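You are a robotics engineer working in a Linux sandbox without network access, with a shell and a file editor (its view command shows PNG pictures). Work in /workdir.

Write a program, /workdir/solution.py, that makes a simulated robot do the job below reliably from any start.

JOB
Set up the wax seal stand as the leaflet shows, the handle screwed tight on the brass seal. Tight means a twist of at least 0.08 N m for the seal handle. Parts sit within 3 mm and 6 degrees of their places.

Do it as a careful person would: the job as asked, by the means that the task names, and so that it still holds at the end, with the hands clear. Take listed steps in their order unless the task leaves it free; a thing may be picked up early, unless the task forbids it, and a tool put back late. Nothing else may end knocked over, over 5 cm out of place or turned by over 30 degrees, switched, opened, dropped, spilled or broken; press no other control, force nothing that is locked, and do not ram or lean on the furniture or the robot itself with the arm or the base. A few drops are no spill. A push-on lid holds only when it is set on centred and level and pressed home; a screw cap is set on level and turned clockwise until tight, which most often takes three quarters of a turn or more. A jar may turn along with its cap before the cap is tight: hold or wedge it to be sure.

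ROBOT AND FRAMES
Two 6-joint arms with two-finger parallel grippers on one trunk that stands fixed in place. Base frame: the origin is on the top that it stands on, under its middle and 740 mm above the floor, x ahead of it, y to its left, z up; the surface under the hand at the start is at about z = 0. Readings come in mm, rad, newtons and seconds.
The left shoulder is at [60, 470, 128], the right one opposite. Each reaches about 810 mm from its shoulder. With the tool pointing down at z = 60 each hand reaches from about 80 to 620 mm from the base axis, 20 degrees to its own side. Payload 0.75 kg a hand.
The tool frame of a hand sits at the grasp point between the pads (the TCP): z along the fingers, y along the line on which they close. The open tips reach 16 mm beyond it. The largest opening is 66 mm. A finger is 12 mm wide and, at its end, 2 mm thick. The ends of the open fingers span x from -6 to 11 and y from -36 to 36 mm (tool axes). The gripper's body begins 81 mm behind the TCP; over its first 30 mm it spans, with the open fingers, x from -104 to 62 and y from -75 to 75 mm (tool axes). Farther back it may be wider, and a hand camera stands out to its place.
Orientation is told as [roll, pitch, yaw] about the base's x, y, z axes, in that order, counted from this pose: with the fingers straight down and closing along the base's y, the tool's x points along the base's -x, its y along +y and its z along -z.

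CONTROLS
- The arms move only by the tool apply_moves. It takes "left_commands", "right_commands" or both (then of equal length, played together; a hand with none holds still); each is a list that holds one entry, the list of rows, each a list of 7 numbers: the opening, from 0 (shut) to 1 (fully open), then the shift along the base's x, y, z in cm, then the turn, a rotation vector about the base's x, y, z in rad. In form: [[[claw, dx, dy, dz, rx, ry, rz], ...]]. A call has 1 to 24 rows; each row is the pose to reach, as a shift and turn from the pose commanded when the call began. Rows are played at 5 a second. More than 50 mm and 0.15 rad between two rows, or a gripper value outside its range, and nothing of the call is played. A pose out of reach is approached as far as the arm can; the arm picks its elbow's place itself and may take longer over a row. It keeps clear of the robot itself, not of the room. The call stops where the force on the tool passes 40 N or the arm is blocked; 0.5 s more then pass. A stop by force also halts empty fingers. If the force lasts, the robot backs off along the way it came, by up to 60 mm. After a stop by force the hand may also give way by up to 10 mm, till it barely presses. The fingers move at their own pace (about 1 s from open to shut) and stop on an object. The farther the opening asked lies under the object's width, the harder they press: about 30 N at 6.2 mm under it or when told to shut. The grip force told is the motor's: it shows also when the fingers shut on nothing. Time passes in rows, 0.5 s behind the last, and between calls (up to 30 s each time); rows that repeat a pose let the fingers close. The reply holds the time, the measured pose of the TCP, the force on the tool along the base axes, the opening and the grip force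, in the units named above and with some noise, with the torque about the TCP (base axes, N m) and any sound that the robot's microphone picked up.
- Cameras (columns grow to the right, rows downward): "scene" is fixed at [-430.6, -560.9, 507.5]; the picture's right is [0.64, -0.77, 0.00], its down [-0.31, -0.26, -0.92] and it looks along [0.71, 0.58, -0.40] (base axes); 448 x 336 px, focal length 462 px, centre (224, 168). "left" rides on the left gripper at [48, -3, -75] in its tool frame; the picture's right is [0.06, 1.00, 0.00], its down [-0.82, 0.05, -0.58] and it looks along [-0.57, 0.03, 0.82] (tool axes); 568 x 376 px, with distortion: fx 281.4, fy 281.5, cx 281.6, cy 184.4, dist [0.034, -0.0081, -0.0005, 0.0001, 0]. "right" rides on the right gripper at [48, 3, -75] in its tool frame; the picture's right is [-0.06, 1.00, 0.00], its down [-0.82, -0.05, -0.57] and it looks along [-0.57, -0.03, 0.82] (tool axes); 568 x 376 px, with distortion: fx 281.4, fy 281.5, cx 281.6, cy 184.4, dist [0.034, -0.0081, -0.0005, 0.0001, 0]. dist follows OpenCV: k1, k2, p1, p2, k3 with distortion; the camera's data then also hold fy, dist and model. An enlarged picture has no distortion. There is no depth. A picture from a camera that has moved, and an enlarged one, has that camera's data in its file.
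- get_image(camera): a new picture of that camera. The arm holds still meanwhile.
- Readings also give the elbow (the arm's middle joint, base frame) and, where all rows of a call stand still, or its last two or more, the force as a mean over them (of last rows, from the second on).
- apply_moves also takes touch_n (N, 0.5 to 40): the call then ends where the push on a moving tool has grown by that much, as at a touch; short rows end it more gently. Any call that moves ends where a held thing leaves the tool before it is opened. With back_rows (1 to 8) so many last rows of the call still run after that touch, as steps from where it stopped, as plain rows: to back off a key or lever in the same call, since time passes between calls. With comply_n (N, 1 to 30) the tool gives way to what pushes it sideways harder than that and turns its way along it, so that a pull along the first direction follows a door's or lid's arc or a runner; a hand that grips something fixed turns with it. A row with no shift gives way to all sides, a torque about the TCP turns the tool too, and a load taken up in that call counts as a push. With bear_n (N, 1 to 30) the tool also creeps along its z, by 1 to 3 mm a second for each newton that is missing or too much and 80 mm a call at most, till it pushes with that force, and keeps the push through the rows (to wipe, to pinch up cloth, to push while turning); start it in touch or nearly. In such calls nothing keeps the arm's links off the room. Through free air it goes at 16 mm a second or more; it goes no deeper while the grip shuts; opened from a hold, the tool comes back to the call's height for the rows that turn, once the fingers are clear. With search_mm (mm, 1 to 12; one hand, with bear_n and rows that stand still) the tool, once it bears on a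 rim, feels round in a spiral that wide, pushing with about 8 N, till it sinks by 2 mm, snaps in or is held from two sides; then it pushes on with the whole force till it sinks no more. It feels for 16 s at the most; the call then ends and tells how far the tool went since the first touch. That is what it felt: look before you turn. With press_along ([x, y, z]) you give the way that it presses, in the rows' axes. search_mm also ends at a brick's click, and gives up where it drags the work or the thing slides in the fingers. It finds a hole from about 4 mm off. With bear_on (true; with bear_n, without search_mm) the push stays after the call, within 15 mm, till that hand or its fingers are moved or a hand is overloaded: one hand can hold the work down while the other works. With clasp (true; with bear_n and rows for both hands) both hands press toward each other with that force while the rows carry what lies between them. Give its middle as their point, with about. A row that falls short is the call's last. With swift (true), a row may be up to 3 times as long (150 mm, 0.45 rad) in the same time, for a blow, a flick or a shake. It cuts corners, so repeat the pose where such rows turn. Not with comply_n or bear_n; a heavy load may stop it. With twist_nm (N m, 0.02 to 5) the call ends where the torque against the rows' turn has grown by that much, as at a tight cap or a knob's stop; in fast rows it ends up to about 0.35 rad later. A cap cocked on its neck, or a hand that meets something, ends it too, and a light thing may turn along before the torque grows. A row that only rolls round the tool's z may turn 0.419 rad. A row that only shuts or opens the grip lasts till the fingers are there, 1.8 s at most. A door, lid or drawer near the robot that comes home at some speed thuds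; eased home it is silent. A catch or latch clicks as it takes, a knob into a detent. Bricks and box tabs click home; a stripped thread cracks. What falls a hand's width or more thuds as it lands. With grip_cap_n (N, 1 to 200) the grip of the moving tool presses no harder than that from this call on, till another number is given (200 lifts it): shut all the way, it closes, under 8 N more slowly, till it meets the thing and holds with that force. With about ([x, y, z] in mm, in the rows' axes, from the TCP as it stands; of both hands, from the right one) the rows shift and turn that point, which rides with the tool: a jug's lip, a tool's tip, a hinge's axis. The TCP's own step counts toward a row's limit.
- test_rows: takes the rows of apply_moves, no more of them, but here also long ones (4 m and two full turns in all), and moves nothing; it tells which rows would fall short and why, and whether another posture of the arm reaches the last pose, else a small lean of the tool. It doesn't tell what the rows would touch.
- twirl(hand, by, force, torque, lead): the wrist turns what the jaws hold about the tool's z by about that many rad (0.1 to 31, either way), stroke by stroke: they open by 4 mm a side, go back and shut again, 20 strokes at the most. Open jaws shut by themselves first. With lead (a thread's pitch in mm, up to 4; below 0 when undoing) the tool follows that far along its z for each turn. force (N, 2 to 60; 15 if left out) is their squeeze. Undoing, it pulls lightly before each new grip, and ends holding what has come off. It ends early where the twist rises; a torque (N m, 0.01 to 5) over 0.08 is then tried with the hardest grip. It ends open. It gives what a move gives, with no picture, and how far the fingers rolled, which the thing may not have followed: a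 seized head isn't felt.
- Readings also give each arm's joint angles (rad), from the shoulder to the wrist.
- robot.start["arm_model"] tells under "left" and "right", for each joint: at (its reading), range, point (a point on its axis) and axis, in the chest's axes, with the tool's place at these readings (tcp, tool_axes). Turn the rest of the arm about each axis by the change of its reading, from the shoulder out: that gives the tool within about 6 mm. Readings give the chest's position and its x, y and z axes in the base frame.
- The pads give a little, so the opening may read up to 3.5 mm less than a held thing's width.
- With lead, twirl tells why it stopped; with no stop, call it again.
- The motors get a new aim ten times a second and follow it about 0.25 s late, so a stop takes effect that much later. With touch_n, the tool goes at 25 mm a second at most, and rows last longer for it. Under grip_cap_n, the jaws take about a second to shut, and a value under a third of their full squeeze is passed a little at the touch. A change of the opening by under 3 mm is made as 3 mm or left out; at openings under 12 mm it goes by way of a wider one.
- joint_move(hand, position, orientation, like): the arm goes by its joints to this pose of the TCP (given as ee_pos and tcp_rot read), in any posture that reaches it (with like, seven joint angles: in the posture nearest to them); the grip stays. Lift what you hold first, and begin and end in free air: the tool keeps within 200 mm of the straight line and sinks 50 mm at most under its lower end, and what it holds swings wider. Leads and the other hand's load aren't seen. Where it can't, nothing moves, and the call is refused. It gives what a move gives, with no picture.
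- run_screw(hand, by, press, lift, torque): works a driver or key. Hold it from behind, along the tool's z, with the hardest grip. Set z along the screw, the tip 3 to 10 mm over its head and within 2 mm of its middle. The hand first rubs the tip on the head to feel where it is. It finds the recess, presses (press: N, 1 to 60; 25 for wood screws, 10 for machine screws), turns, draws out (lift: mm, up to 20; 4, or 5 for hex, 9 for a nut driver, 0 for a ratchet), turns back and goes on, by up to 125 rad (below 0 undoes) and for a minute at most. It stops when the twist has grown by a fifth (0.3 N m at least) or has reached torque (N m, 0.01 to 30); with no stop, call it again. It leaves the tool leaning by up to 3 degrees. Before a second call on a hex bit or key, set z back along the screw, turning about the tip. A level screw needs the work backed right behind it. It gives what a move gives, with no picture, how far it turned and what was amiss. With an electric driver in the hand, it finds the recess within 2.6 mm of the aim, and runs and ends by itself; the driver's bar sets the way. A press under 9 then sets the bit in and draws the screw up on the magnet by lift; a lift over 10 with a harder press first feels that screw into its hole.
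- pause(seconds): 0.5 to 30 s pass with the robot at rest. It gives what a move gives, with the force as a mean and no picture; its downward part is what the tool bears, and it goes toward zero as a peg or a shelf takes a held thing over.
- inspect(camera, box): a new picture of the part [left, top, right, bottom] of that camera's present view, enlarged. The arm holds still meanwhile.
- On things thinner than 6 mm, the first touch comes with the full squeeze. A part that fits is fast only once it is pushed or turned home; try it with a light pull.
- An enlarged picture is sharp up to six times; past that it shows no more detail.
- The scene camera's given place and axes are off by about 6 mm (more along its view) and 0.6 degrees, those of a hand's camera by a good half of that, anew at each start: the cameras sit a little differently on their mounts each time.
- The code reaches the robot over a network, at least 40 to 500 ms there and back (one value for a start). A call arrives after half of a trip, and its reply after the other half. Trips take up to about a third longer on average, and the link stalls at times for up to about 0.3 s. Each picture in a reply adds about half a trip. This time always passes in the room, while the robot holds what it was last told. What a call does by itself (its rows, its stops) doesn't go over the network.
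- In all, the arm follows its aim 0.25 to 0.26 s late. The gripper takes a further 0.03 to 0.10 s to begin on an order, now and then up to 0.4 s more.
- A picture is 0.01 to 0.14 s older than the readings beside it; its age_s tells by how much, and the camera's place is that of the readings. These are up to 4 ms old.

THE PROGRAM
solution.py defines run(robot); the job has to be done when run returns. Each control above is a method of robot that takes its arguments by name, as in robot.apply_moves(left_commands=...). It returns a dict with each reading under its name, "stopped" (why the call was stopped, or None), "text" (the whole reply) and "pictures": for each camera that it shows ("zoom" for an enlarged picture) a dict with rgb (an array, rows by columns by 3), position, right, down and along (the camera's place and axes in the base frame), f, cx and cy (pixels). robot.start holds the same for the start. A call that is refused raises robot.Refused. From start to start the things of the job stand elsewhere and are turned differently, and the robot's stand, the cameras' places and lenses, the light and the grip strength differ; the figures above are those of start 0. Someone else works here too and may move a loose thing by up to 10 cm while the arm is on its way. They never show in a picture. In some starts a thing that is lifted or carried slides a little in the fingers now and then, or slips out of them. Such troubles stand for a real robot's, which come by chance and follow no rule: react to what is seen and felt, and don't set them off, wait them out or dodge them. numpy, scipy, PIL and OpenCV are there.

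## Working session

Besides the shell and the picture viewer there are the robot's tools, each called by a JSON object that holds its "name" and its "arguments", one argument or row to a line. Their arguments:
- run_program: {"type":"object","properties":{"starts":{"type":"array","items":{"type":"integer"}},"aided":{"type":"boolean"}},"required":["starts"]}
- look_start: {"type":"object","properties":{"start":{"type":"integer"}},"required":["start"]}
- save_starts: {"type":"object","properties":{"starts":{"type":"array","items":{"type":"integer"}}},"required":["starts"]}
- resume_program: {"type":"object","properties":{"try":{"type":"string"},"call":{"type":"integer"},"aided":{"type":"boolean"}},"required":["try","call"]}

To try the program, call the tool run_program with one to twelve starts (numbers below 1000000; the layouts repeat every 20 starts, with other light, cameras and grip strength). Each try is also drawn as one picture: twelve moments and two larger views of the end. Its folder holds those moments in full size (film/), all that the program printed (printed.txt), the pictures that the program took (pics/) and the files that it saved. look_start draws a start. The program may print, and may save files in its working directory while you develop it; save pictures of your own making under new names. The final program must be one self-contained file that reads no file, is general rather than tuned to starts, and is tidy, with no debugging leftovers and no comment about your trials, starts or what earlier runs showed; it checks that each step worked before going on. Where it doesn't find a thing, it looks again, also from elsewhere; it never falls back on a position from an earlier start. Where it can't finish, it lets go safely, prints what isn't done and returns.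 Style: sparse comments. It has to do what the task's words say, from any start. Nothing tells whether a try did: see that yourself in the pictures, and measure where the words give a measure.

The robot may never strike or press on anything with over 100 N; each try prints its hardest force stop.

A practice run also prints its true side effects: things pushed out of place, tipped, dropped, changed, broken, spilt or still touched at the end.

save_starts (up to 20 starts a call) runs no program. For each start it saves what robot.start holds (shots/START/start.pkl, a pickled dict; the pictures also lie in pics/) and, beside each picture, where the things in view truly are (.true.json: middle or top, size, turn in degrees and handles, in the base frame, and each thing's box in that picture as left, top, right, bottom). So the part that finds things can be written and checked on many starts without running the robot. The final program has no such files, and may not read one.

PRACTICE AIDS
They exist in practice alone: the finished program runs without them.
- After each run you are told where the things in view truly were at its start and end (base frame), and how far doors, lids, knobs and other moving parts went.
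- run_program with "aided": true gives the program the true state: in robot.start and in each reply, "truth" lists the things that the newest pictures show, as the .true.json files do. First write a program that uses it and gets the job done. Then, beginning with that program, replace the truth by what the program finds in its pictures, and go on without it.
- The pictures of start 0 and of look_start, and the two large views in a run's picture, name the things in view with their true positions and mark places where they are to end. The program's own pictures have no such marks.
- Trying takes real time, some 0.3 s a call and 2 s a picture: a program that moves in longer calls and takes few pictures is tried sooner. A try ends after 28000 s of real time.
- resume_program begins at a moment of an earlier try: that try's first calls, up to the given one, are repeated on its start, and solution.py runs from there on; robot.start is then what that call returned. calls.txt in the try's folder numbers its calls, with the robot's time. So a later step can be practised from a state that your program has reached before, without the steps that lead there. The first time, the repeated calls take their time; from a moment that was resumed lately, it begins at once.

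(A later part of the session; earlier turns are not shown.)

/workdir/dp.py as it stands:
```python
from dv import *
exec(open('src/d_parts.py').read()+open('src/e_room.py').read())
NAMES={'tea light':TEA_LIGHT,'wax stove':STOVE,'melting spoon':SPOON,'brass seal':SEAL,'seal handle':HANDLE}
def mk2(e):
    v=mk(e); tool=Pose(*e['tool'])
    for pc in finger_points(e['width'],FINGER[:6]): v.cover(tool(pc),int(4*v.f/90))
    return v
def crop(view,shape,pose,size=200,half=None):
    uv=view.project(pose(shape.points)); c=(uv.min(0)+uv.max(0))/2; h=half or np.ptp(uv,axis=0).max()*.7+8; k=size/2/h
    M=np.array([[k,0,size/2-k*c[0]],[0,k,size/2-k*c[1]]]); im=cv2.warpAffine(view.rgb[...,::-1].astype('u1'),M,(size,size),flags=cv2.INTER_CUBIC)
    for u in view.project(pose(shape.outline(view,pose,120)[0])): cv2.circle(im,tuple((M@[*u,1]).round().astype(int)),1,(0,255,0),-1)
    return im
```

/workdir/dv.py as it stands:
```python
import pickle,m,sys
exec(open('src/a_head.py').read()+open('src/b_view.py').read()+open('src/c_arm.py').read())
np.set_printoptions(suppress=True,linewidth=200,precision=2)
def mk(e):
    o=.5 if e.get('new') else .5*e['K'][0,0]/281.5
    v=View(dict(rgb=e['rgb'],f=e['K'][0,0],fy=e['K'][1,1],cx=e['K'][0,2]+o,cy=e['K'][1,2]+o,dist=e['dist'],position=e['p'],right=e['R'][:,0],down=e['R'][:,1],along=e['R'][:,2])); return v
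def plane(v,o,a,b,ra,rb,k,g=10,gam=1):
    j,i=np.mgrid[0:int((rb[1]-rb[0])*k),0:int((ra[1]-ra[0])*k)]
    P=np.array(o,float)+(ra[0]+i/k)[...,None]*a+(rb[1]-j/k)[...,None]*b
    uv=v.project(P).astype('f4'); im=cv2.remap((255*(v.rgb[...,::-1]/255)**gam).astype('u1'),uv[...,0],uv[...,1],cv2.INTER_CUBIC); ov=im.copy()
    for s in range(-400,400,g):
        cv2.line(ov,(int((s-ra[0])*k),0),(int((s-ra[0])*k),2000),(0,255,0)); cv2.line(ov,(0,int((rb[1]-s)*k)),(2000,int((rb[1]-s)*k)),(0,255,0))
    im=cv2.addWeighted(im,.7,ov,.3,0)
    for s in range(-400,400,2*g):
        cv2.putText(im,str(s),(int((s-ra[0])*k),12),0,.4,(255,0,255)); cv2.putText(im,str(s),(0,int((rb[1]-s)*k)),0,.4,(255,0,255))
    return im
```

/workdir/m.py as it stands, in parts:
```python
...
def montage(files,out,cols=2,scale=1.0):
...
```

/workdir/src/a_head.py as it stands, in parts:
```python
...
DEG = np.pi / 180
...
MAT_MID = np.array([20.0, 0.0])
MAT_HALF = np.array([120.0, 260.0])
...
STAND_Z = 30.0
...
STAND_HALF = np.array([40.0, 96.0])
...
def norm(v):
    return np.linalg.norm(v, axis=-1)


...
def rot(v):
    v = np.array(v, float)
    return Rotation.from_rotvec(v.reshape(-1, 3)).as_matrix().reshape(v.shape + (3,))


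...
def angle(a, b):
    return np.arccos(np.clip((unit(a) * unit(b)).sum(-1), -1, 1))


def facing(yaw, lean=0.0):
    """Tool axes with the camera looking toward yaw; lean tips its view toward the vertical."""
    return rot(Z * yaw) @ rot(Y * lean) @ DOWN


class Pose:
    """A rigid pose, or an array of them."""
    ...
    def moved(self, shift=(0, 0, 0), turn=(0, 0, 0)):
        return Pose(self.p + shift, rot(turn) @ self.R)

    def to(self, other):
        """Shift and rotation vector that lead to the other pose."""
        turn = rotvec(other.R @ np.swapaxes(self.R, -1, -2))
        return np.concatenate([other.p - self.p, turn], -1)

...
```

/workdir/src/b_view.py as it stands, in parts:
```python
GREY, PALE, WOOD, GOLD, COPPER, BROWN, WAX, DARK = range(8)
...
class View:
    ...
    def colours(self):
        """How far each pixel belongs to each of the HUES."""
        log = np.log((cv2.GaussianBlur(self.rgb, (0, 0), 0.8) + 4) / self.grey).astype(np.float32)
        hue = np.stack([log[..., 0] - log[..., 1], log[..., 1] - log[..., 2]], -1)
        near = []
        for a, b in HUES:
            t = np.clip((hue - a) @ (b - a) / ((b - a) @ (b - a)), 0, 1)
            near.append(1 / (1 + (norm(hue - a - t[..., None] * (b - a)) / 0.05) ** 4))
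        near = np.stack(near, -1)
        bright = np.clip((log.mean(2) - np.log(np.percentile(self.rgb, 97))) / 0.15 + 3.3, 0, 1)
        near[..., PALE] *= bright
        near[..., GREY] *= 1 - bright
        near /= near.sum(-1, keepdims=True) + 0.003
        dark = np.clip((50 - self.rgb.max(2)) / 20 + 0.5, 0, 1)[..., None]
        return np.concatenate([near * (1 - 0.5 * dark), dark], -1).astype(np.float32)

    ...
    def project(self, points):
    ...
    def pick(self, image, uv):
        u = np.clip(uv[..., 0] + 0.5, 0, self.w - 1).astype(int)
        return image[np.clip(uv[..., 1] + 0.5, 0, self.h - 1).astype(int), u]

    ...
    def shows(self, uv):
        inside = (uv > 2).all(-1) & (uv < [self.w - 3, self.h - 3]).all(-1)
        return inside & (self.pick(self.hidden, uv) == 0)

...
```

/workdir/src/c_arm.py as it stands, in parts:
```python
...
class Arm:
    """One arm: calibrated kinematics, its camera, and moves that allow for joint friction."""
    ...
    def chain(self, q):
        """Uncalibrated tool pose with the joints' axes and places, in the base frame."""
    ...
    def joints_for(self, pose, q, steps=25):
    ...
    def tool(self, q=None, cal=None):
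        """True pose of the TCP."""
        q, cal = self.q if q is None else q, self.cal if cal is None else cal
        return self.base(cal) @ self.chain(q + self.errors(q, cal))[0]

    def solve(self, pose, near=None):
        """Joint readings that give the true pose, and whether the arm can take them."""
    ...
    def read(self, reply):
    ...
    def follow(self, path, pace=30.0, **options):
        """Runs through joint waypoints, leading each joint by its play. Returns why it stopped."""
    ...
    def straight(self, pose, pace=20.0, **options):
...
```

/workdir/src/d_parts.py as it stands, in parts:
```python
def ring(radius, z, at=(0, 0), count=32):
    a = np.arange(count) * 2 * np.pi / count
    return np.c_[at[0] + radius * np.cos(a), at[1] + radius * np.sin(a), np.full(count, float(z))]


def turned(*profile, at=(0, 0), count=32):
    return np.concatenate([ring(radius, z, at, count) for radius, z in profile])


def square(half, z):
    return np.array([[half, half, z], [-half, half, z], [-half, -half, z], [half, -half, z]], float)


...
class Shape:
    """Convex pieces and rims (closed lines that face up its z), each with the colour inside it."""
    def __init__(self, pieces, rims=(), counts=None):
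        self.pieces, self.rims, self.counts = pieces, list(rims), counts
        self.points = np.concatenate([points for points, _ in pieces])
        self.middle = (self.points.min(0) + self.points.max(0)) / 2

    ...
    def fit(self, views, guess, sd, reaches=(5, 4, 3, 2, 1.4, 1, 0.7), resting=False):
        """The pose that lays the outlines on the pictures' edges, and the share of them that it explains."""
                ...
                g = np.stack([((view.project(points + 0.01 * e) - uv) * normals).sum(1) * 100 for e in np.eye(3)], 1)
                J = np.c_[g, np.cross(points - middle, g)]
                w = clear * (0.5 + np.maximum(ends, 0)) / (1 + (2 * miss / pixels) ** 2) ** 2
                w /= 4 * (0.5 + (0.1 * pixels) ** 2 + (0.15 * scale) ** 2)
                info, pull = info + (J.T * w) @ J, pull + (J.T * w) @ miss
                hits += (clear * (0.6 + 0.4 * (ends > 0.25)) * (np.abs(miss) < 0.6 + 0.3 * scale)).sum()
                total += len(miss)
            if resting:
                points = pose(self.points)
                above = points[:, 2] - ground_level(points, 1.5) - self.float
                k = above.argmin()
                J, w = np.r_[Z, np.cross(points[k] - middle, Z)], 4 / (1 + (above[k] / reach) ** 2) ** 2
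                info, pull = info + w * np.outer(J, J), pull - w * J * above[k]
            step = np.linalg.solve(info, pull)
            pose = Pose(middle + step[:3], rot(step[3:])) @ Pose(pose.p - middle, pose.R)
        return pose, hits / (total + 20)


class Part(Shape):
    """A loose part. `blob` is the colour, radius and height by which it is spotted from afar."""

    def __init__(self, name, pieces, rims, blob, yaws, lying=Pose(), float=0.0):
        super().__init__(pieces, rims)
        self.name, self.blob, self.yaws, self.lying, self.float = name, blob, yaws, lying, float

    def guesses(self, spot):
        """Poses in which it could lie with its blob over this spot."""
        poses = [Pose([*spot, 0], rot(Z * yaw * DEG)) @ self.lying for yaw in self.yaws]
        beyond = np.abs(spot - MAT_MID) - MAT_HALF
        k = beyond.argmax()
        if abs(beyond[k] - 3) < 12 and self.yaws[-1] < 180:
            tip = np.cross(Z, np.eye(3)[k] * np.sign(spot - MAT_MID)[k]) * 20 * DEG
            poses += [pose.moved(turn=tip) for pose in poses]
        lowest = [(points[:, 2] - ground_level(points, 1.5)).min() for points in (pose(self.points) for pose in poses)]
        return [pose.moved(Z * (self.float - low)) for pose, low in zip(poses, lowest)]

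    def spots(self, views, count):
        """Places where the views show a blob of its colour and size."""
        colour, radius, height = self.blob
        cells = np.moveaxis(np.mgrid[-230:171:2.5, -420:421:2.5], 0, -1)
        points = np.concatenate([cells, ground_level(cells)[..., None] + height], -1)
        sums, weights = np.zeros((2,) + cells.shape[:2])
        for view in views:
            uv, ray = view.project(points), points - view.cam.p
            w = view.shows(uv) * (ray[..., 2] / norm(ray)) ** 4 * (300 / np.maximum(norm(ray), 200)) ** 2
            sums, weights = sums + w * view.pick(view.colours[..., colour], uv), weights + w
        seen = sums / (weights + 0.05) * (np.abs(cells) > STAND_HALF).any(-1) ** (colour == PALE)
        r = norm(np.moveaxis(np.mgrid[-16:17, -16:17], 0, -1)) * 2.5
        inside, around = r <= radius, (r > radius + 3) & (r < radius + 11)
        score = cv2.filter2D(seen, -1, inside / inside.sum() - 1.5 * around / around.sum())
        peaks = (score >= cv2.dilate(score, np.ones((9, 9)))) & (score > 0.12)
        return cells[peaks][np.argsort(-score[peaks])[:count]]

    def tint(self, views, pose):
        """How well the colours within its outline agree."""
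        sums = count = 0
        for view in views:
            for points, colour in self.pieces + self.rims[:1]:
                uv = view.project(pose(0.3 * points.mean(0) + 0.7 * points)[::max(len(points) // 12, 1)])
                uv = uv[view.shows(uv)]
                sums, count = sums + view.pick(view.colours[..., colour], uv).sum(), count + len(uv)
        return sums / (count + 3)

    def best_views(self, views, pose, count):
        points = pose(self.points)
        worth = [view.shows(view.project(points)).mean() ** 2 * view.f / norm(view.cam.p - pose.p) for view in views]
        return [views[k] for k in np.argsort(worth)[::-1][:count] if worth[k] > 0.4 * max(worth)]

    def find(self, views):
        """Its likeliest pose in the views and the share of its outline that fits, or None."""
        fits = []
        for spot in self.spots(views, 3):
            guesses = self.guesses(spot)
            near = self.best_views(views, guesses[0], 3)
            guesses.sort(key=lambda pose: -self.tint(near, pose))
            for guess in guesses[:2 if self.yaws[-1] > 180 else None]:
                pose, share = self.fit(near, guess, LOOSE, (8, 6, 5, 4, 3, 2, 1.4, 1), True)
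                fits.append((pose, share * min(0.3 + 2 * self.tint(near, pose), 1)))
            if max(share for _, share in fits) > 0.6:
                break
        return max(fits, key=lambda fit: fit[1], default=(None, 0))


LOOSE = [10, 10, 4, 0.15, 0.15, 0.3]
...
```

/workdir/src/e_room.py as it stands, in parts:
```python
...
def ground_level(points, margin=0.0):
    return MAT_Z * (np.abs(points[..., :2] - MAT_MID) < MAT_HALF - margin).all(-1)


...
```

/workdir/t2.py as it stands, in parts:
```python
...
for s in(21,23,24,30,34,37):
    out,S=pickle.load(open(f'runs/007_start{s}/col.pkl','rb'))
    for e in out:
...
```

View /workdir/v/a.png

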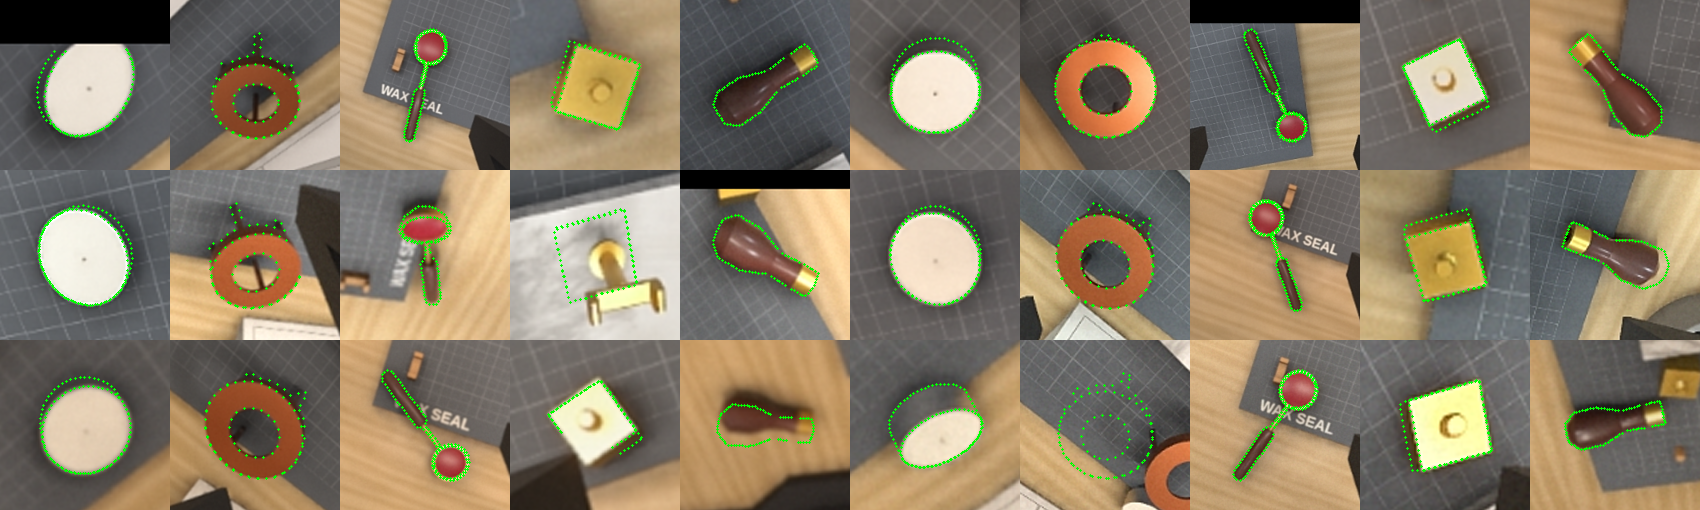

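```bash
cd /workdir && cat > src/dev_fric.py <<'E'
import pickle
def run(robot):
    a=Arm(robot,'right'); log=[]
    cmd=[a.chain(a.q)[0]]
    send=a.send
    def send2(start,poses,**o):
        r=send(start,poses,**o); st=start.to(poses[-1]); cmd[0]=cmd[0].moved(st[:3],st[3:])
        log.append((tag,a.joints_for(cmd[0],a.q)[0],a.q.copy(),a.reply['time_s'])); return r
    a.send=send2
    tag='go'
    q,ok=a.solve(Pose([230,-100,190],facing(60*DEG))); a.follow([q])
    tag='wait'
    for k in range(4): a.send(Pose(),[Pose()]*(1 if k<2 else 20))
    def jog(dq,n=2):
        qc=a.joints_for(cmd[0],a.q)[0]; a.send(cmd[0],[a.chain(qc+dq)[0]]*n)
    for sg in(1,-1,1):
        tag='ramp%d'%sg
        for k in range(14): jog(sg*np.array([1,2,1,1,1,1])*.12*DEG)
    tag='go'
    for p,yaw in(([230,-100,190],60),([300,-200,180],10),([150,-150,180],100),([300,0,180],90)):
        T=Pose(p,facing(yaw*DEG)); tag='go'; q,ok=a.solve(T); a.follow([q]); tag='stage'; es=[]
        for dz in(25,40,47,51,53,55): G=T.moved(-Z*dz); a.straight(G,10); es.append(G.to(a.tool())[:3])
        print(np.round(es,1).tolist())
    pickle.dump(log,open('log.pkl','wb'))
E
cat src/a_head.py src/b_view.py src/c_arm.py src/dev_fric.py > solution.py
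```

```text
(no output)
```

{"name": "run_program", "arguments": {
  "starts": [0,21]
}}

```text
start 0: the program ran to its end; ended at 104 s after 75 calls; force stops 0; side effects: none; picture: runs/008_start0/film.png
truly, at the start (base frame, mm): tea light middle [281.0, -31.0, 15.0], turned 124.0 degrees; wax stove middle [317.0, -195.0, 35.0], turned -108.0 degrees; melting spoon middle [261.0, 190.0, 11.0], turned 158.0 degrees; brass seal middle [103.0, -192.0, 21.0], turned 160.0 degrees; seal handle middle [158.0, -219.0, 20.0], turned 135.0 degrees; wax seal stand leaflet middle [481.0, -130.0, 133.0], turned -92.0 degrees; marble stand middle [195.0, -75.0, 47.0], turned -90.0 degrees; wax seal board middle [215.0, -75.0, 10.0], turned -90.0 degrees; jute twine middle [530.0, -505.0, 37.0], turned 90.0 degrees
truly, at the end (base frame, mm): tea light middle [281.0, -31.0, 15.0], turned 124.0 degrees; wax stove middle [317.0, -195.0, 35.0], turned -108.0 degrees; melting spoon middle [261.0, 190.0, 11.0], turned 158.0 degrees; brass seal middle [103.0, -192.0, 21.0], turned 160.0 degrees; seal handle middle [158.0, -219.0, 20.0], turned 135.0 degrees; marble stand middle [195.0, -75.0, 47.0], turned -90.0 degrees; wax seal board middle [215.0, -75.0, 10.0], turned -90.0 degrees; wax seal stand leaflet middle [481.0, -130.0, 133.0], turned -92.0 degrees; envelope pack middle [520.0, 415.0, 10.0], turned -83.0 degrees
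[[-0.4, -1.2, -0.3], [0.3, 0.1, 0.7], [0.0, -0.1, -0.2], [0.2, -0.1, 0.3], [-1.0, 0.5, -0.9], [-0.6, -0.1, 0.1]]
[[1.2, -0.8, 0.5], [-0.9, -0.4, 0.1], [-0.2, -0.2, -1.0], [-0.1, 0.0, -0.1], [0.1, 0.2, -0.0], [-0.2, -0.1, 0.4]]
[[-0.9, 1.7, -0.7], [-0.8, 0.1, -0.0], [-0.1, -1.1, -0.0], [0.9, 0.1, 0.5], [-0.0, -0.4, -0.5], [-1.1, 0.4, -0.4]]
[[-31.8, -5.6, 13.4], [-31.7, -5.5, 28.4], [-31.6, -5.4, 35.4], [-31.5, -5.4, 39.4], [-31.7, -5.2, 41.4], [-31.6, -5.2, 43.3]]

start 21: the program ran to its end; ended at 93 s after 75 calls; force stops 0; side effects: none; picture: runs/008_start21/film.png
truly, at the start (base frame, mm): tea light middle [334.0, 185.0, 15.0], turned -46.0 degrees; wax stove middle [357.0, 35.0, 35.0], turned -45.0 degrees; melting spoon middle [170.0, 222.0, 14.0], turned 7.0 degrees; brass seal middle [132.0, -231.0, 17.0], turned -123.0 degrees; seal handle middle [227.0, -133.0, 20.0], turned -179.0 degrees; marble stand middle [245.0, 25.0, 47.0], turned -90.0 degrees; wax seal board middle [265.0, 25.0, 10.0], turned -90.0 degrees; wax seal stand leaflet middle [526.0, -28.0, 133.0], turned -89.0 degrees
truly, at the end (base frame, mm): tea light middle [334.0, 185.0, 15.0], turned -46.0 degrees; wax stove middle [357.0, 35.0, 35.0], turned -45.0 degrees; melting spoon middle [170.0, 222.0, 14.0], turned 7.0 degrees; brass seal middle [132.0, -231.0, 17.0], turned -123.0 degrees; seal handle middle [227.0, -133.0, 20.0], turned -179.0 degrees; marble stand middle [245.0, 25.0, 47.0], turned -90.0 degrees; wax seal board middle [265.0, 25.0, 10.0], turned -90.0 degrees; wax seal stand leaflet middle [526.0, -28.0, 133.0], turned -89.0 degrees; ribbon dispenser board middle [265.0, 25.0, -272.0], turned -90.0 degrees
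[[-0.0, -0.8, -1.3], [0.2, -0.6, -0.1], [0.1, -0.5, 0.0], [-0.3, 0.3, 0.4], [0.6, -0.1, -1.3], [-0.8, 0.1, 0.6]]
[[-0.7, 1.7, -1.6], [1.0, -1.4, 1.0], [0.0, -0.5, 0.1], [-0.2, -0.1, -0.3], [-0.3, 0.3, 0.1], [-1.2, 1.4, -0.6]]
[[-0.1, 0.9, -1.0], [-0.1, -0.5, 0.7], [-1.0, -0.4, -0.1], [-0.2, 0.4, -0.7], [-0.2, 0.5, -0.9], [0.5, -0.6, -0.4]]
[[-1.4, 2.4, 1.0], [9.0, -3.2, -3.3], [-2.2, 1.1, -0.3], [0.4, -1.9, -1.3], [-0.3, 2.3, 3.8], [-1.1, -0.3, -3.2]]
```

```bash
cd /workdir && cat > t1.py <<'E'
import pickle,numpy as np
np.set_printoptions(suppress=True,linewidth=200,precision=2)
log=pickle.load(open('runs/008_start0/log.pkl','rb'))
q0=log[0][2]
for i,(tag,qc,q,t) in enumerate(log[:62]):
    print(tag,round(t,1),np.degrees(qc-q),np.degrees(q-log[i-1][2]))
E
python3 t1.py
```

```text
go 2.9 [ 0.14  0.59 -0.25 -0.36 -0.11 -0.26] [ -0.24 -23.64  33.55  -0.04 -10.51  31.1 ]
wait 3.9 [ 0.14  0.68 -0.46 -0.41  0.14 -0.09] [ 0.   -0.09  0.21  0.05 -0.24 -0.17]
wait 4.8 [ 0.13  0.7  -0.54 -0.41  0.2  -0.09] [ 0.01 -0.02  0.08  0.   -0.06  0.01]
wait 9.6 [ 0.11  0.56 -0.59 -0.43  0.16 -0.11] [0.02 0.13 0.05 0.02 0.05 0.02]
wait 14.4 [ 0.06  0.5  -0.65 -0.44  0.16 -0.16] [ 0.05  0.06  0.06  0.01 -0.    0.04]
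ramp1 15.5 [ 0.17  0.7  -0.66 -0.34  0.28 -0.04] [ 0.01  0.04  0.14  0.02 -0.01  0.01]
ramp1 16.7 [ 0.09  0.79 -0.58 -0.18  0.42 -0.02] [ 0.21  0.16  0.04 -0.04 -0.02  0.1 ]
ramp1 17.8 [ 0.14  0.67 -0.54 -0.24  0.3   0.05] [0.06 0.36 0.07 0.18 0.24 0.05]
ramp1 19.0 [ 0.13  0.48 -0.58 -0.26  0.11  0.16] [0.13 0.43 0.16 0.15 0.32 0.01]
ramp1 20.1 [ 0.06  0.51 -0.38 -0.17  0.25  0.09] [ 0.2   0.21 -0.08  0.02 -0.02  0.19]
ramp1 21.3 [-0.01  0.74 -0.49 -0.07  0.44  0.03] [ 0.19  0.    0.23  0.03 -0.07  0.18]
ramp1 22.5 [ 0.14  0.59 -0.29 -0.13  0.25  0.14] [-0.04  0.4  -0.09  0.18  0.3   0.01]
ramp1 23.6 [ 0.16  0.5  -0.35 -0.08  0.32  0.16] [0.11 0.33 0.19 0.07 0.06 0.1 ]
ramp1 24.8 [ 0.08  0.55 -0.33 -0.02  0.33  0.09] [0.19 0.19 0.1  0.06 0.1  0.19]
ramp1 25.9 [ 0.09  0.51 -0.23 -0.07  0.26  0.17] [0.11 0.28 0.02 0.17 0.2  0.04]
ramp1 27.1 [ 0.09  0.56 -0.23 -0.01  0.17  0.23] [0.12 0.19 0.11 0.06 0.21 0.06]
ramp1 28.3 [ 0.09  0.59 -0.46 -0.02  0.28  0.24] [0.13 0.2  0.35 0.13 0.   0.11]
ramp1 29.5 [ 0.17  0.6  -0.45 -0.37  0.4   0.19] [0.04 0.23 0.11 0.47 0.   0.18]
ramp1 30.7 [ 0.23  0.6  -0.4  -0.31  0.32  0.31] [ 0.06  0.24  0.07  0.06  0.2  -0.  ]
ramp-1 31.9 [ 0.14  0.35 -0.55 -0.38  0.12  0.22] [-0.03  0.02  0.03 -0.05  0.08 -0.03]
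ramp-1 33.0 [ 0.05  0.1  -0.7  -0.5   0.03  0.13] [-0.03  0.    0.03 -0.   -0.04 -0.03]
ramp-1 34.2 [-0.08 -0.18 -0.76 -0.38 -0.01 -0.02] [ 0.01  0.05 -0.06 -0.24 -0.08  0.03]
ramp-1 35.4 [ 0.06 -0.4  -0.81 -0.42  0.28  0.06] [-0.26 -0.02 -0.07 -0.08 -0.42 -0.2 ]
ramp-1 36.6 [-0.06 -0.6  -0.87 -0.54  0.06 -0.05] [-0.01 -0.04 -0.06 -0.    0.1  -0.  ]
ramp-1 37.8 [-0.   -0.83 -0.92 -0.48  0.24 -0.01] [-0.17 -0.02 -0.07 -0.18 -0.3  -0.16]
ramp-1 38.9 [-0.09 -1.03 -1.03 -0.41  0.17 -0.11] [-0.04 -0.04 -0.01 -0.19 -0.04 -0.02]
ramp-1 40.1 [-0.04 -1.29 -0.82 -0.4  -0.11 -0.19] [-0.17  0.02 -0.33 -0.14  0.16 -0.04]
ramp-1 41.3 [-0.12 -1.31 -0.94 -0.45  0.12 -0.27] [-0.04 -0.22  0.   -0.06 -0.35 -0.04]
ramp-1 42.5 [-0.01 -1.18 -1.07 -0.59  0.4  -0.16] [-0.23 -0.37  0.01  0.02 -0.39 -0.23]
ramp-1 43.6 [-0.02 -1.24 -1.06 -0.39  0.22 -0.21] [-0.1  -0.18 -0.13 -0.32  0.06 -0.07]
ramp-1 44.8 [-0.06 -1.39 -0.76 -0.48 -0.13 -0.37] [-0.08 -0.09 -0.42 -0.03  0.23  0.04]
ramp-1 46.0 [-0.03 -1.29 -0.78 -0.49  0.1   0.05] [-0.15 -0.34 -0.1  -0.11 -0.35 -0.54]
ramp-1 47.2 [-0.1  -1.41 -0.84 -0.47  0.01 -0.03] [-0.05 -0.13 -0.06 -0.14 -0.03 -0.04]
ramp1 48.3 [ 0.03 -1.18 -0.63 -0.35  0.07  0.1 ] [-0.01  0.02 -0.08 -0.    0.06 -0.01]
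ramp1 49.5 [ 0.19 -0.89 -0.55 -0.45  0.25  0.29] [-0.05 -0.05  0.04  0.22 -0.06 -0.06]
ramp1 50.7 [ 0.27 -0.59 -0.77 -0.33  0.58  0.48] [ 0.05 -0.06  0.34  0.   -0.22 -0.07]
ramp1 51.9 [ 0.17 -0.4  -0.57 -0.25  0.45  0.38] [ 0.21  0.05 -0.08  0.03  0.26  0.21]
ramp1 53.0 [ 0.18 -0.2  -0.39 -0.2   0.39  0.45] [ 0.11  0.04 -0.05  0.08  0.18  0.05]
ramp1 54.2 [ 0.17  0.04 -0.46 -0.14  0.48 -0.01] [ 0.13 -0.01  0.19  0.06  0.03  0.58]
ramp1 55.3 [ 0.13  0.32 -0.48 -0.19  0.31 -0.03] [ 0.16 -0.04  0.14  0.17  0.29  0.15]
ramp1 56.5 [ 0.21  0.57 -0.44 -0.37  0.42  0.06] [ 0.05 -0.01  0.08  0.3   0.01  0.02]
ramp1 57.6 [ 0.26  0.47 -0.27 -0.31  0.27  0.11] [ 0.07  0.34 -0.04  0.07  0.27  0.07]
ramp1 58.8 [ 0.21  0.54 -0.41 -0.26  0.25  0.13] [0.17 0.17 0.26 0.07 0.14 0.1 ]
ramp1 59.9 [ 0.23  0.68 -0.44 -0.19  0.28  0.22] [0.1  0.1  0.15 0.04 0.09 0.03]
ramp1 61.1 [ 0.21  0.61 -0.5  -0.13  0.43  0.21] [ 0.14  0.3   0.18  0.07 -0.03  0.13]
ramp1 62.2 [ 0.24  0.56 -0.35 -0.18  0.32  0.35] [ 0.1   0.29 -0.03  0.17  0.23 -0.02]
ramp1 63.4 [ 0.2   0.58 -0.2  -0.12  0.23  0.32] [ 0.16  0.23 -0.04  0.06  0.21  0.16]
go 64.8 [-0.09 -1.32 -1.02 -0.54 -0.18 -0.06] [-1.73 -3.43 -2.41 -1.98 -0.73 -0.82]
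stage 66.7 [ 0.13  0.87 -0.77 -0.3   0.33 -0.18] [ 0.17 -0.1   4.81 -0.26 -5.55 -0.19]
stage 68.1 [-0.02  0.88 -0.66 -0.21  0.33 -0.08] [-0.18  0.9   1.48  0.31 -2.18 -0.23]
stage 69.2 [ 0.3   0.76 -0.53 -0.65  0.16  0.31] [ 0.01  0.45  0.92  0.03 -1.08  0.01]
stage 70.5 [ 0.31  0.75 -0.45 -0.62  0.09  0.32] [ 0.04  0.08  0.57 -0.13 -0.82  0.07]
stage 71.7 [ 0.09  0.6  -0.42 -0.21  0.07  0.06] [ 0.24  0.23  0.3  -0.11 -0.41  0.27]
stage 72.8 [-0.09  0.14 -0.38 -0.2  -0.08 -0.16] [-0.14 -0.03  0.24  0.12 -0.22 -0.17]
go 75.2 [-0.41 -1.22 -0.13  0.06  0.1  -0.08] [-16.37  -9.79   3.94  -0.57   6.28  33.61]
stage 77.1 [-0.2   0.71 -0.08  0.1  -0.25 -0.28] [-0.87  0.38  4.49  0.58 -5.63 -0.85]
stage 78.5 [ 0.05  0.98 -0.39  0.11 -0.    0.  ] [ 0.3   0.55  2.36 -0.   -2.91  0.3 ]
stage 79.7 [-0.19  0.87 -0.46  0.1   0.06 -0.23] [-0.1   0.78  0.66  0.05 -1.1  -0.17]
stage 80.9 [-0.08  0.79 -0.38 -0.12 -0.07  0.16] [ 0.01  0.22  0.35  0.   -0.56  0.01]
stage 82.1 [-0.06  0.84 -0.35 -0.34 -0.03  0.22] [-0.01  0.06  0.3   0.02 -0.53 -0.02]
stage 83.3 [ 0.05  0.94 -0.38 -0.29 -0.04  0.08] [ 0.05  0.02  0.3  -0.09 -0.33  0.19]
go 86.8 [ 0.59 -1.1  -0.78 -0.8  -0.17  0.26] [ 24.86  -7.47  -1.93   1.06  10.07 -65.32]
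```

```bash
cd /workdir && python3 - <<'E'
s=open('src/d_parts.py').read()
a=s.index('class Part(Shape)')
s=s[:a]+'''class Part(Shape):
    """A loose part, with the colour, radius and height of the blob by which it is spotted from afar."""

    def __init__(self, name, pieces, rims, blob, yaws, lying=None, foot=0.0):
        super().__init__(pieces, rims)
        self.name, self.blob, self.yaws, self.lying, self.foot = name, blob, yaws, lying, foot

    def dropped(self, poses):
        points = poses(self.body)
        return poses.moved(np.multiply.outer(self.foot - (points[..., 2] - ground_level(points, 1.5)).min(-1), Z))

    def guesses(self, spot):
        """Poses in which it could lie with its blob over this spot."""
        poses = [Pose([*spot, 0], rot(Z * yaw * DEG)) for yaw in self.yaws]
        if self.lying:
            pitches = Pose(np.zeros((9, 3)), rot(np.outer(np.arange(-12, 21, 4) * DEG, Y)))
            poses = [self.dropped(pose @ pitches @ self.lying) for pose in poses]
            return [pose[pose(self.middle[None])[:, 0, 2].argmin()] for pose in poses]
        beyond = np.abs(spot - MAT_MID) - MAT_HALF
        k = beyond.argmax()
        if abs(beyond[k] - 3) < 12:
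            tip = np.cross(Z, np.eye(3)[k] * np.sign(spot - MAT_MID)[k]) * 20 * DEG
            poses += [pose.moved(turn=tip) for pose in poses]
        return [self.dropped(pose) for pose in poses]

    def spots(self, views, count):
        """Places where the views show a blob of its colour and size."""
        colour, radius, height = self.blob
        cells = np.moveaxis(np.mgrid[-250:171:2.5, -440:441:2.5], 0, -1)
        points = np.concatenate([cells, ground_level(cells)[..., None] + height], -1)
        sums, weights = np.zeros((2,) + cells.shape[:2])
        for view in views:
            uv, ray = view.project(points), points - view.cam.p
            w = view.shows(uv) * (ray[..., 2] / norm(ray)) ** 4 * (300 / np.maximum(norm(ray), 200)) ** 2
            sums, weights = sums + w * view.pick(view.colours[..., colour], uv), weights + w
        seen = sums / (weights + 0.05) * (np.abs(cells) > STAND_HALF).any(-1) ** (colour == PALE)
        r = norm(np.moveaxis(np.mgrid[-16:17, -16:17], 0, -1)) * 2.5
        inside, around = r <= radius, (r > radius + 3) & (r < radius + 11)
        score = cv2.filter2D(seen, -1, inside / inside.sum() - 1.5 * around / around.sum())
        peaks = (score >= cv2.dilate(score, np.ones((9, 9)))) & (score > 0.1)
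        return cells[peaks][np.argsort(-score[peaks])[:count]]

    def tint(self, views, pose):
        """How well the colours within its outline agree."""
        sums = count = 0
        for view in views:
            for points, colour in self.pieces + self.rims[:1]:
                uv = view.project(pose(0.3 * points.mean(0) + 0.7 * points)[::max(len(points) // 12, 1)])
                uv = uv[view.shows(uv)]
                sums, count = sums + view.pick(view.colours[..., colour], uv).sum(), count + len(uv)
        return sums / (count + 3)

    def shown(self, view, pose):
        return view.shows(view.project(pose(self.points))).mean()

    def best_views(self, views, pose, count):
        worth = [self.shown(view, pose) ** 2 * view.f / norm(view.cam.p - pose.p) for view in views]
        return [views[k] for k in np.argsort(worth)[::-1][:count] if worth[k] > 0.4 * max(worth)]

    def follow(self, views, guess, sd=LOOSE, reaches=(5, 4, 3, 2, 1.4, 1, 0.7), resting=True):
        pose, share = self.fit(views, guess, sd, reaches, resting)
        return pose, share * min(0.3 + 3 * self.tint(views, pose), 1)

    def find(self, views):
        """Its likeliest pose in the views, or None, and the share of its outline that fits."""
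        fits = [(None, 0)]
        for spot in self.spots(views, 4):
            guesses = self.guesses(spot)
            near = self.best_views(views, guesses[0], 3)
            guesses.sort(key=lambda pose: -self.tint(near, pose))
            fits += [self.follow(near, guess, LOOSE, (8, 6, 5, 4, 3, 2, 1.4, 1))
                     for guess in guesses[:3 if self.lying else None]]
            if max(share for _, share in fits) > 0.6:
                break
        return max(fits, key=lambda fit: fit[1])


LEGS = 25.5 * np.array([[1, 0], [0, 1], [-1, 0], [0, -1]])
SQUARE_POCKET = np.array([0, -68, 0])
TEA_LIGHT = Part("tea light", [(turned((19.05, 1), (19.05, 15.9)), PALE)], [(ring(19.1, 15.9), PALE)],
                 (PALE, 18, 16), [0], foot=1)
STOVE = Part("stove", [(turned((29.05, 41), (29.05, 53)), COPPER)]
             + [(turned((1.8, 0.2), (2.42, 1.2), (2.42, 41), at=at, count=12), COPPER) for at in LEGS],
             [(ring(29.05, 53), COPPER), (ring(15, 53), DARK)], (COPPER, 28, 53), range(0, 90, 15))
SPOON = Part("spoon", [(turned((9.9, -12.8), (15.6, -6.4), (17.6, 0)), GOLD),
                       (turned((1.6, 19), (1.6, 45), count=12)[:, [2, 0, 1]], GOLD),
                       (turned((4.8, 45), (6.25, 49), (6.25, 101), (3.8, 105))[:, [2, 0, 1]], BROWN)],
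             [(ring(15.8, 0), WAX)], (WAX, 15, 14), range(0, 360, 5), Pose())
SEAL = Part("seal", [(np.r_[square(12.05, 1), square(12.05, 17)], GOLD), (turned((4, 17), (4, 24), (3, 25)), GOLD)],
            [(square(12.05, 17), GOLD)], (GOLD, 13, 14), [0, 30, 60], foot=1)
HANDLE = Part("handle", [(turned((8, 0), (8, 12)), GOLD), (turned((8, 12), (7, 28.4)), BROWN),
                         (turned((7, 28.4), (13, 46), (13, 62), (7, 69)), BROWN)],
              [], (BROWN, 13, 13), range(0, 360, 10), Pose([-51, 0, 0], rot(Y * 90 * DEG)))
PARTS = [TEA_LIGHT, STOVE, SPOON, SEAL, HANDLE]
STAND_TOP = Shape([], [(ring(3.1, STAND_Z, at, 16), DARK) for at in LEGS]
                  + [(ring(19.65, STAND_Z), GREY), (square(12.5, STAND_Z) + SQUARE_POCKET, GREY),
                     (square(1, STAND_Z) * [*STAND_HALF, 1], PALE)])
'''
s=s.replace('''        self.points = np.concatenate([points for points, _ in pieces])
''','''        self.points = np.concatenate([points for points, _ in pieces or rims])
        inner = [points + share * (np.roll(points, len(points) * k // 4, 0) - points)
                 for points, _ in pieces for share, k in ((0.25, 1), (0.5, 1), (0.75, 1), (0.3, 2), (0.5, 2))]
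        self.body = np.concatenate([self.points] + inner)
''').replace("self.float","self.foot").replace('''                points = pose(self.points)
                above''','''                points = pose(self.body)
                above''')
s="\n\n# How far a part may lie from a guess: shifts in mm, turns in rad.\nLOOSE = [10, 10, 4, 0.15, 0.15, 0.3]\n"+s
open('src/d_parts.py','w').write(s)
s=open('src/b_view.py').read()
s=s.replace('''        dark = np.clip''','''        near[..., GOLD] = np.maximum(near[..., GOLD], 0.4 * (self.rgb[..., :2].min(2) > 246))
        dark = np.clip''')
open('src/b_view.py','w').write(s)
E
cat > t1.py <<'E'
from dp import *
import time
ims=[]
for s in(21,23,24,30,34,37):
    out,S=pickle.load(open(f'runs/007_start{s}/col.pkl','rb'))
    es=[e for e in out if e['tag']=='survey']; vs=[mk2(e) for e in es]; T={}
    if s==24: m.montage([e['rgb'][...,::-1].copy() for e in es[5:]+es[1:2]],'v/b.png',3,.8)
    for e in es: T.update({t['name']:t for t in e['truth']})
    for n,p in NAMES.items():
        t0=time.time(); pose,sh=p.find(vs)
        if pose is None: print(s,n,None); continue
        if sh<.6: print(s,n,pose(p.middle[None])[0]+S-T[n]['centre'],'tilt',round(angle(pose.R[:,2],Z)/DEG),T[n]['tilt'],'share %.2f t %.1f'%(sh,time.time()-t0))
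        cl=[e for e in out if e['tag']==n]; cv=[mk2(e) for e in cl]; t={t['name']:t for t in cl[-1]['truth']}[n]
        for v in cv:
            p1,s1=p.follow([v],pose); p2,s2=p.find([v])
            print('    ',s,n,p1(p.middle[None])[0]+S-t['centre'],round(angle(p1.R[:,2],Z)/DEG),t['tilt'],'%.2f'%s1,'| find',p2 and p2(p.middle[None])[0]+S-t['centre'],'%.2f'%s2)
            ims.append(crop(v,p,p1,170))
m.montage(ims,'v/a.png',10,1)
E
python3 t1.py
```

```text
     21 tea light [0.07 0.37 1.25] 1 0 0.70 | find [-0.02  0.46  1.43] 0.69
     21 tea light [0.42 0.11 1.94] 1 0 0.74 | find [0.39 0.12 1.93] 0.74
     21 wax stove [ 0.25  0.01 -0.4 ] 1 0 0.65 | find [ 0.26  0.02 -0.39] 0.65
     21 wax stove [ 0.01 -0.1   0.01] 1 0 0.73 | find [ 0.06 -0.2  -0.03] 0.74
     21 melting spoon [ 0.19  0.03 -1.12] 8 7 0.79 | find [ 0.16  0.11 -1.12] 0.80
     21 melting spoon [-0.05 -0.05 -0.39] 7 7 0.82 | find [-0.06 -0.02 -0.38] 0.82
     21 brass seal [-0.12  0.4   0.46] 18 19 0.78 | find [-0.11  0.41  0.52] 0.77
     21 brass seal [-0.15 -0.13  0.46] 17 19 0.83 | find [-0.14 -0.14  0.5 ] 0.83
     21 seal handle [ 0.4  -0.55  0.36] 89 84 0.75 | find [ 0.7  -0.56  0.51] 0.72
     21 seal handle [-0.74  0.07 -1.75] 85 84 0.67 | find [-1.02  0.6  -3.35] 0.79
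     23 tea light [-0.18 -0.2   1.61] 1 0 0.69 | find [-0.19 -0.22  1.63] 0.69
     23 tea light [0.17 0.11 2.11] 2 0 0.78 | find [0.16 0.11 2.1 ] 0.79
     23 wax stove [ 0.27  0.49 -0.63] 0 0 0.65 | find [ 0.3   0.5  -0.64] 0.70
     23 wax stove [ 0.21  0.49 -0.39] 1 0 0.64 | find [ 0.2   0.44 -0.37] 0.66
     23 melting spoon [ 0.13 -0.1   0.47] 5 4 0.78 | find [ 0.12 -0.09  0.48] 0.78
     23 melting spoon [ 0.05 -0.32  0.25] 4 4 0.77 | find [ 0.05 -0.31  0.27] 0.77
     23 brass seal [-0.08  0.09  1.29] 5 0 0.70 | find [-0.08  0.08  1.3 ] 0.70
     23 brass seal [-0.27  0.75 -0.16] 12 0 0.82 | find [ 0.06 -0.06  1.05] 0.78
     23 seal handle [ 1.56  1.04 -1.02] 76 74 0.62 | find [0.87 0.65 1.61] 0.65
     23 seal handle [ 0.58  0.02 -0.12] 73 74 0.69 | find [ 0.64  0.12 -0.09] 0.70
     24 tea light [-0.01  0.24  1.46] 1 0 0.69 | find [-0.07  0.28  1.55] 0.70
     24 tea light [0.2  0.1  1.97] 1 0 0.74 | find [0.19 0.1  1.96] 0.75
     24 wax stove [ 0.46  0.43 -0.95] 0 0 0.67 | find [ 0.37  0.42 -0.91] 0.67
     24 wax stove [ 0.48  0.32 -0.34] 1 0 0.63 | find [ 0.46  0.33 -0.37] 0.65
     24 melting spoon [ 0.82 -0.49 -0.18] 9 9 0.67 | find [ 0.74 -0.38 -0.07] 0.67
     24 melting spoon [0.6  0.22 0.84] 10 9 0.72 | find [0.61 0.22 0.86] 0.72
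     24 brass seal [0.27 0.05 0.48] 2 0 0.79 | find [ 0.22 -0.53  1.82] 0.74
     24 brass seal [0.32 0.15 1.22] 3 0 0.80 | find [0.33 0.15 1.21] 0.80
     24 seal handle [-0.29  0.01  0.61] 84 84 0.75 | find [-0.3   0.02  0.6 ] 0.74
     24 seal handle [-0.2  -0.15  0.42] 83 84 0.64 | find [-0.21 -0.14  0.46] 0.66
     30 tea light [0.12 0.21 2.3 ] 2 0 0.75 | find [0.19 0.2  2.34] 0.76
     30 tea light [0.26 0.11 2.32] 2 0 0.76 | find [0.25 0.1  2.32] 0.76
     30 wax stove [ 0.08  0.28 -0.6 ] 0 0 0.67 | find [ 0.08  0.28 -0.6 ] 0.67
     30 wax stove [ 0.15  0.13 -0.48] 0 0 0.67 | find [ 0.13  0.14 -0.49] 0.67
     30 melting spoon [ 0.78  0.15 -0.22] 10 9 0.68 | find [ 0.79  0.13 -0.03] 0.67
     30 melting spoon [0.84 0.31 0.07] 9 9 0.72 | find [0.74 0.33 0.28] 0.73
     30 brass seal [ 0.04 -0.06  0.19] 1 0 0.79 | find [ 0.05 -0.04  0.16] 0.79
     30 brass seal [ 0.14 -0.05  0.33] 1 0 0.83 | find [ 0.14 -0.08  0.41] 0.83
     30 seal handle [-0.17 -0.13 -0.43] 100 101 0.72 | find [-0.1  -0.02 -0.63] 0.72
     30 seal handle [ 0.06  0.12 -1.74] 97 101 0.66 | find [ 0.09  0.21 -2.02] 0.66
     34 tea light [-0.12  0.45  1.66] 1 0 0.70 | find [-0.12  0.45  1.66] 0.70
     34 tea light [0.44 0.13 2.44] 3 0 0.76 | find [0.42 0.11 2.46] 0.77
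     34 wax stove [-0.05  0.35 -0.7 ] 0 0 0.68 | find [-0.05  0.36 -0.71] 0.68
     34 wax stove [ 0.22  0.39 -0.37] 1 0 0.67 | find [ 0.17  0.36 -0.39] 0.68
34 melting spoon [ 0.56 -0.12 -0.93] tilt 6 1 share 0.57 t 0.3
     34 melting spoon [ 0.12 -0.29 -0.04] 2 1 0.70 | find [-0.02 -0.27 -0.2 ] 0.70
     34 melting spoon [-0.17 -0.39  0.81] 3 1 0.61 | find [-0.25 -0.36  0.92] 0.60
34 brass seal [-0.11  0.94 -0.82] tilt 7 0 share 0.54 t 0.4
     34 brass seal [-0.69  0.12  1.77] 8 0 0.75 | find [-0.67  0.11  1.72] 0.74
     34 brass seal [0.22 0.06 1.07] 3 0 0.79 | find [0.22 0.06 1.06] 0.79
34 seal handle [ 0.72 -0.42  1.66] tilt 80 84 share 0.40 t 0.7
     34 seal handle [ 0.01 -0.2  -1.12] 84 84 0.55 | find [-0.09 -0.3  -1.91] 0.61
     34 seal handle [ 0.04 -0.34 -1.59] 85 84 0.59 | find [ 0.19 -0.45 -2.21] 0.57
     37 tea light [0.37 0.39 1.64] 29 26 0.70 | find [1.93 0.58 1.45] 0.29
     37 tea light [1.36 0.32 1.99] 26 26 0.74 | find [ 1.35 -0.05  0.81] 0.72
37 wax stove [ 14.01 -61.27  -0.42] tilt 1 0 share 0.34 t 1.0Traceback (most recent call last):
  File "/workdir/t1.py", line 13, in <module>
    cl=[e for e in out if e['tag']==n]; cv=[mk2(e) for e in cl]; t={t['name']:t for t in cl[-1]['truth']}[n]
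                                                                                         ~~^^^^
IndexError: list index out of range
```

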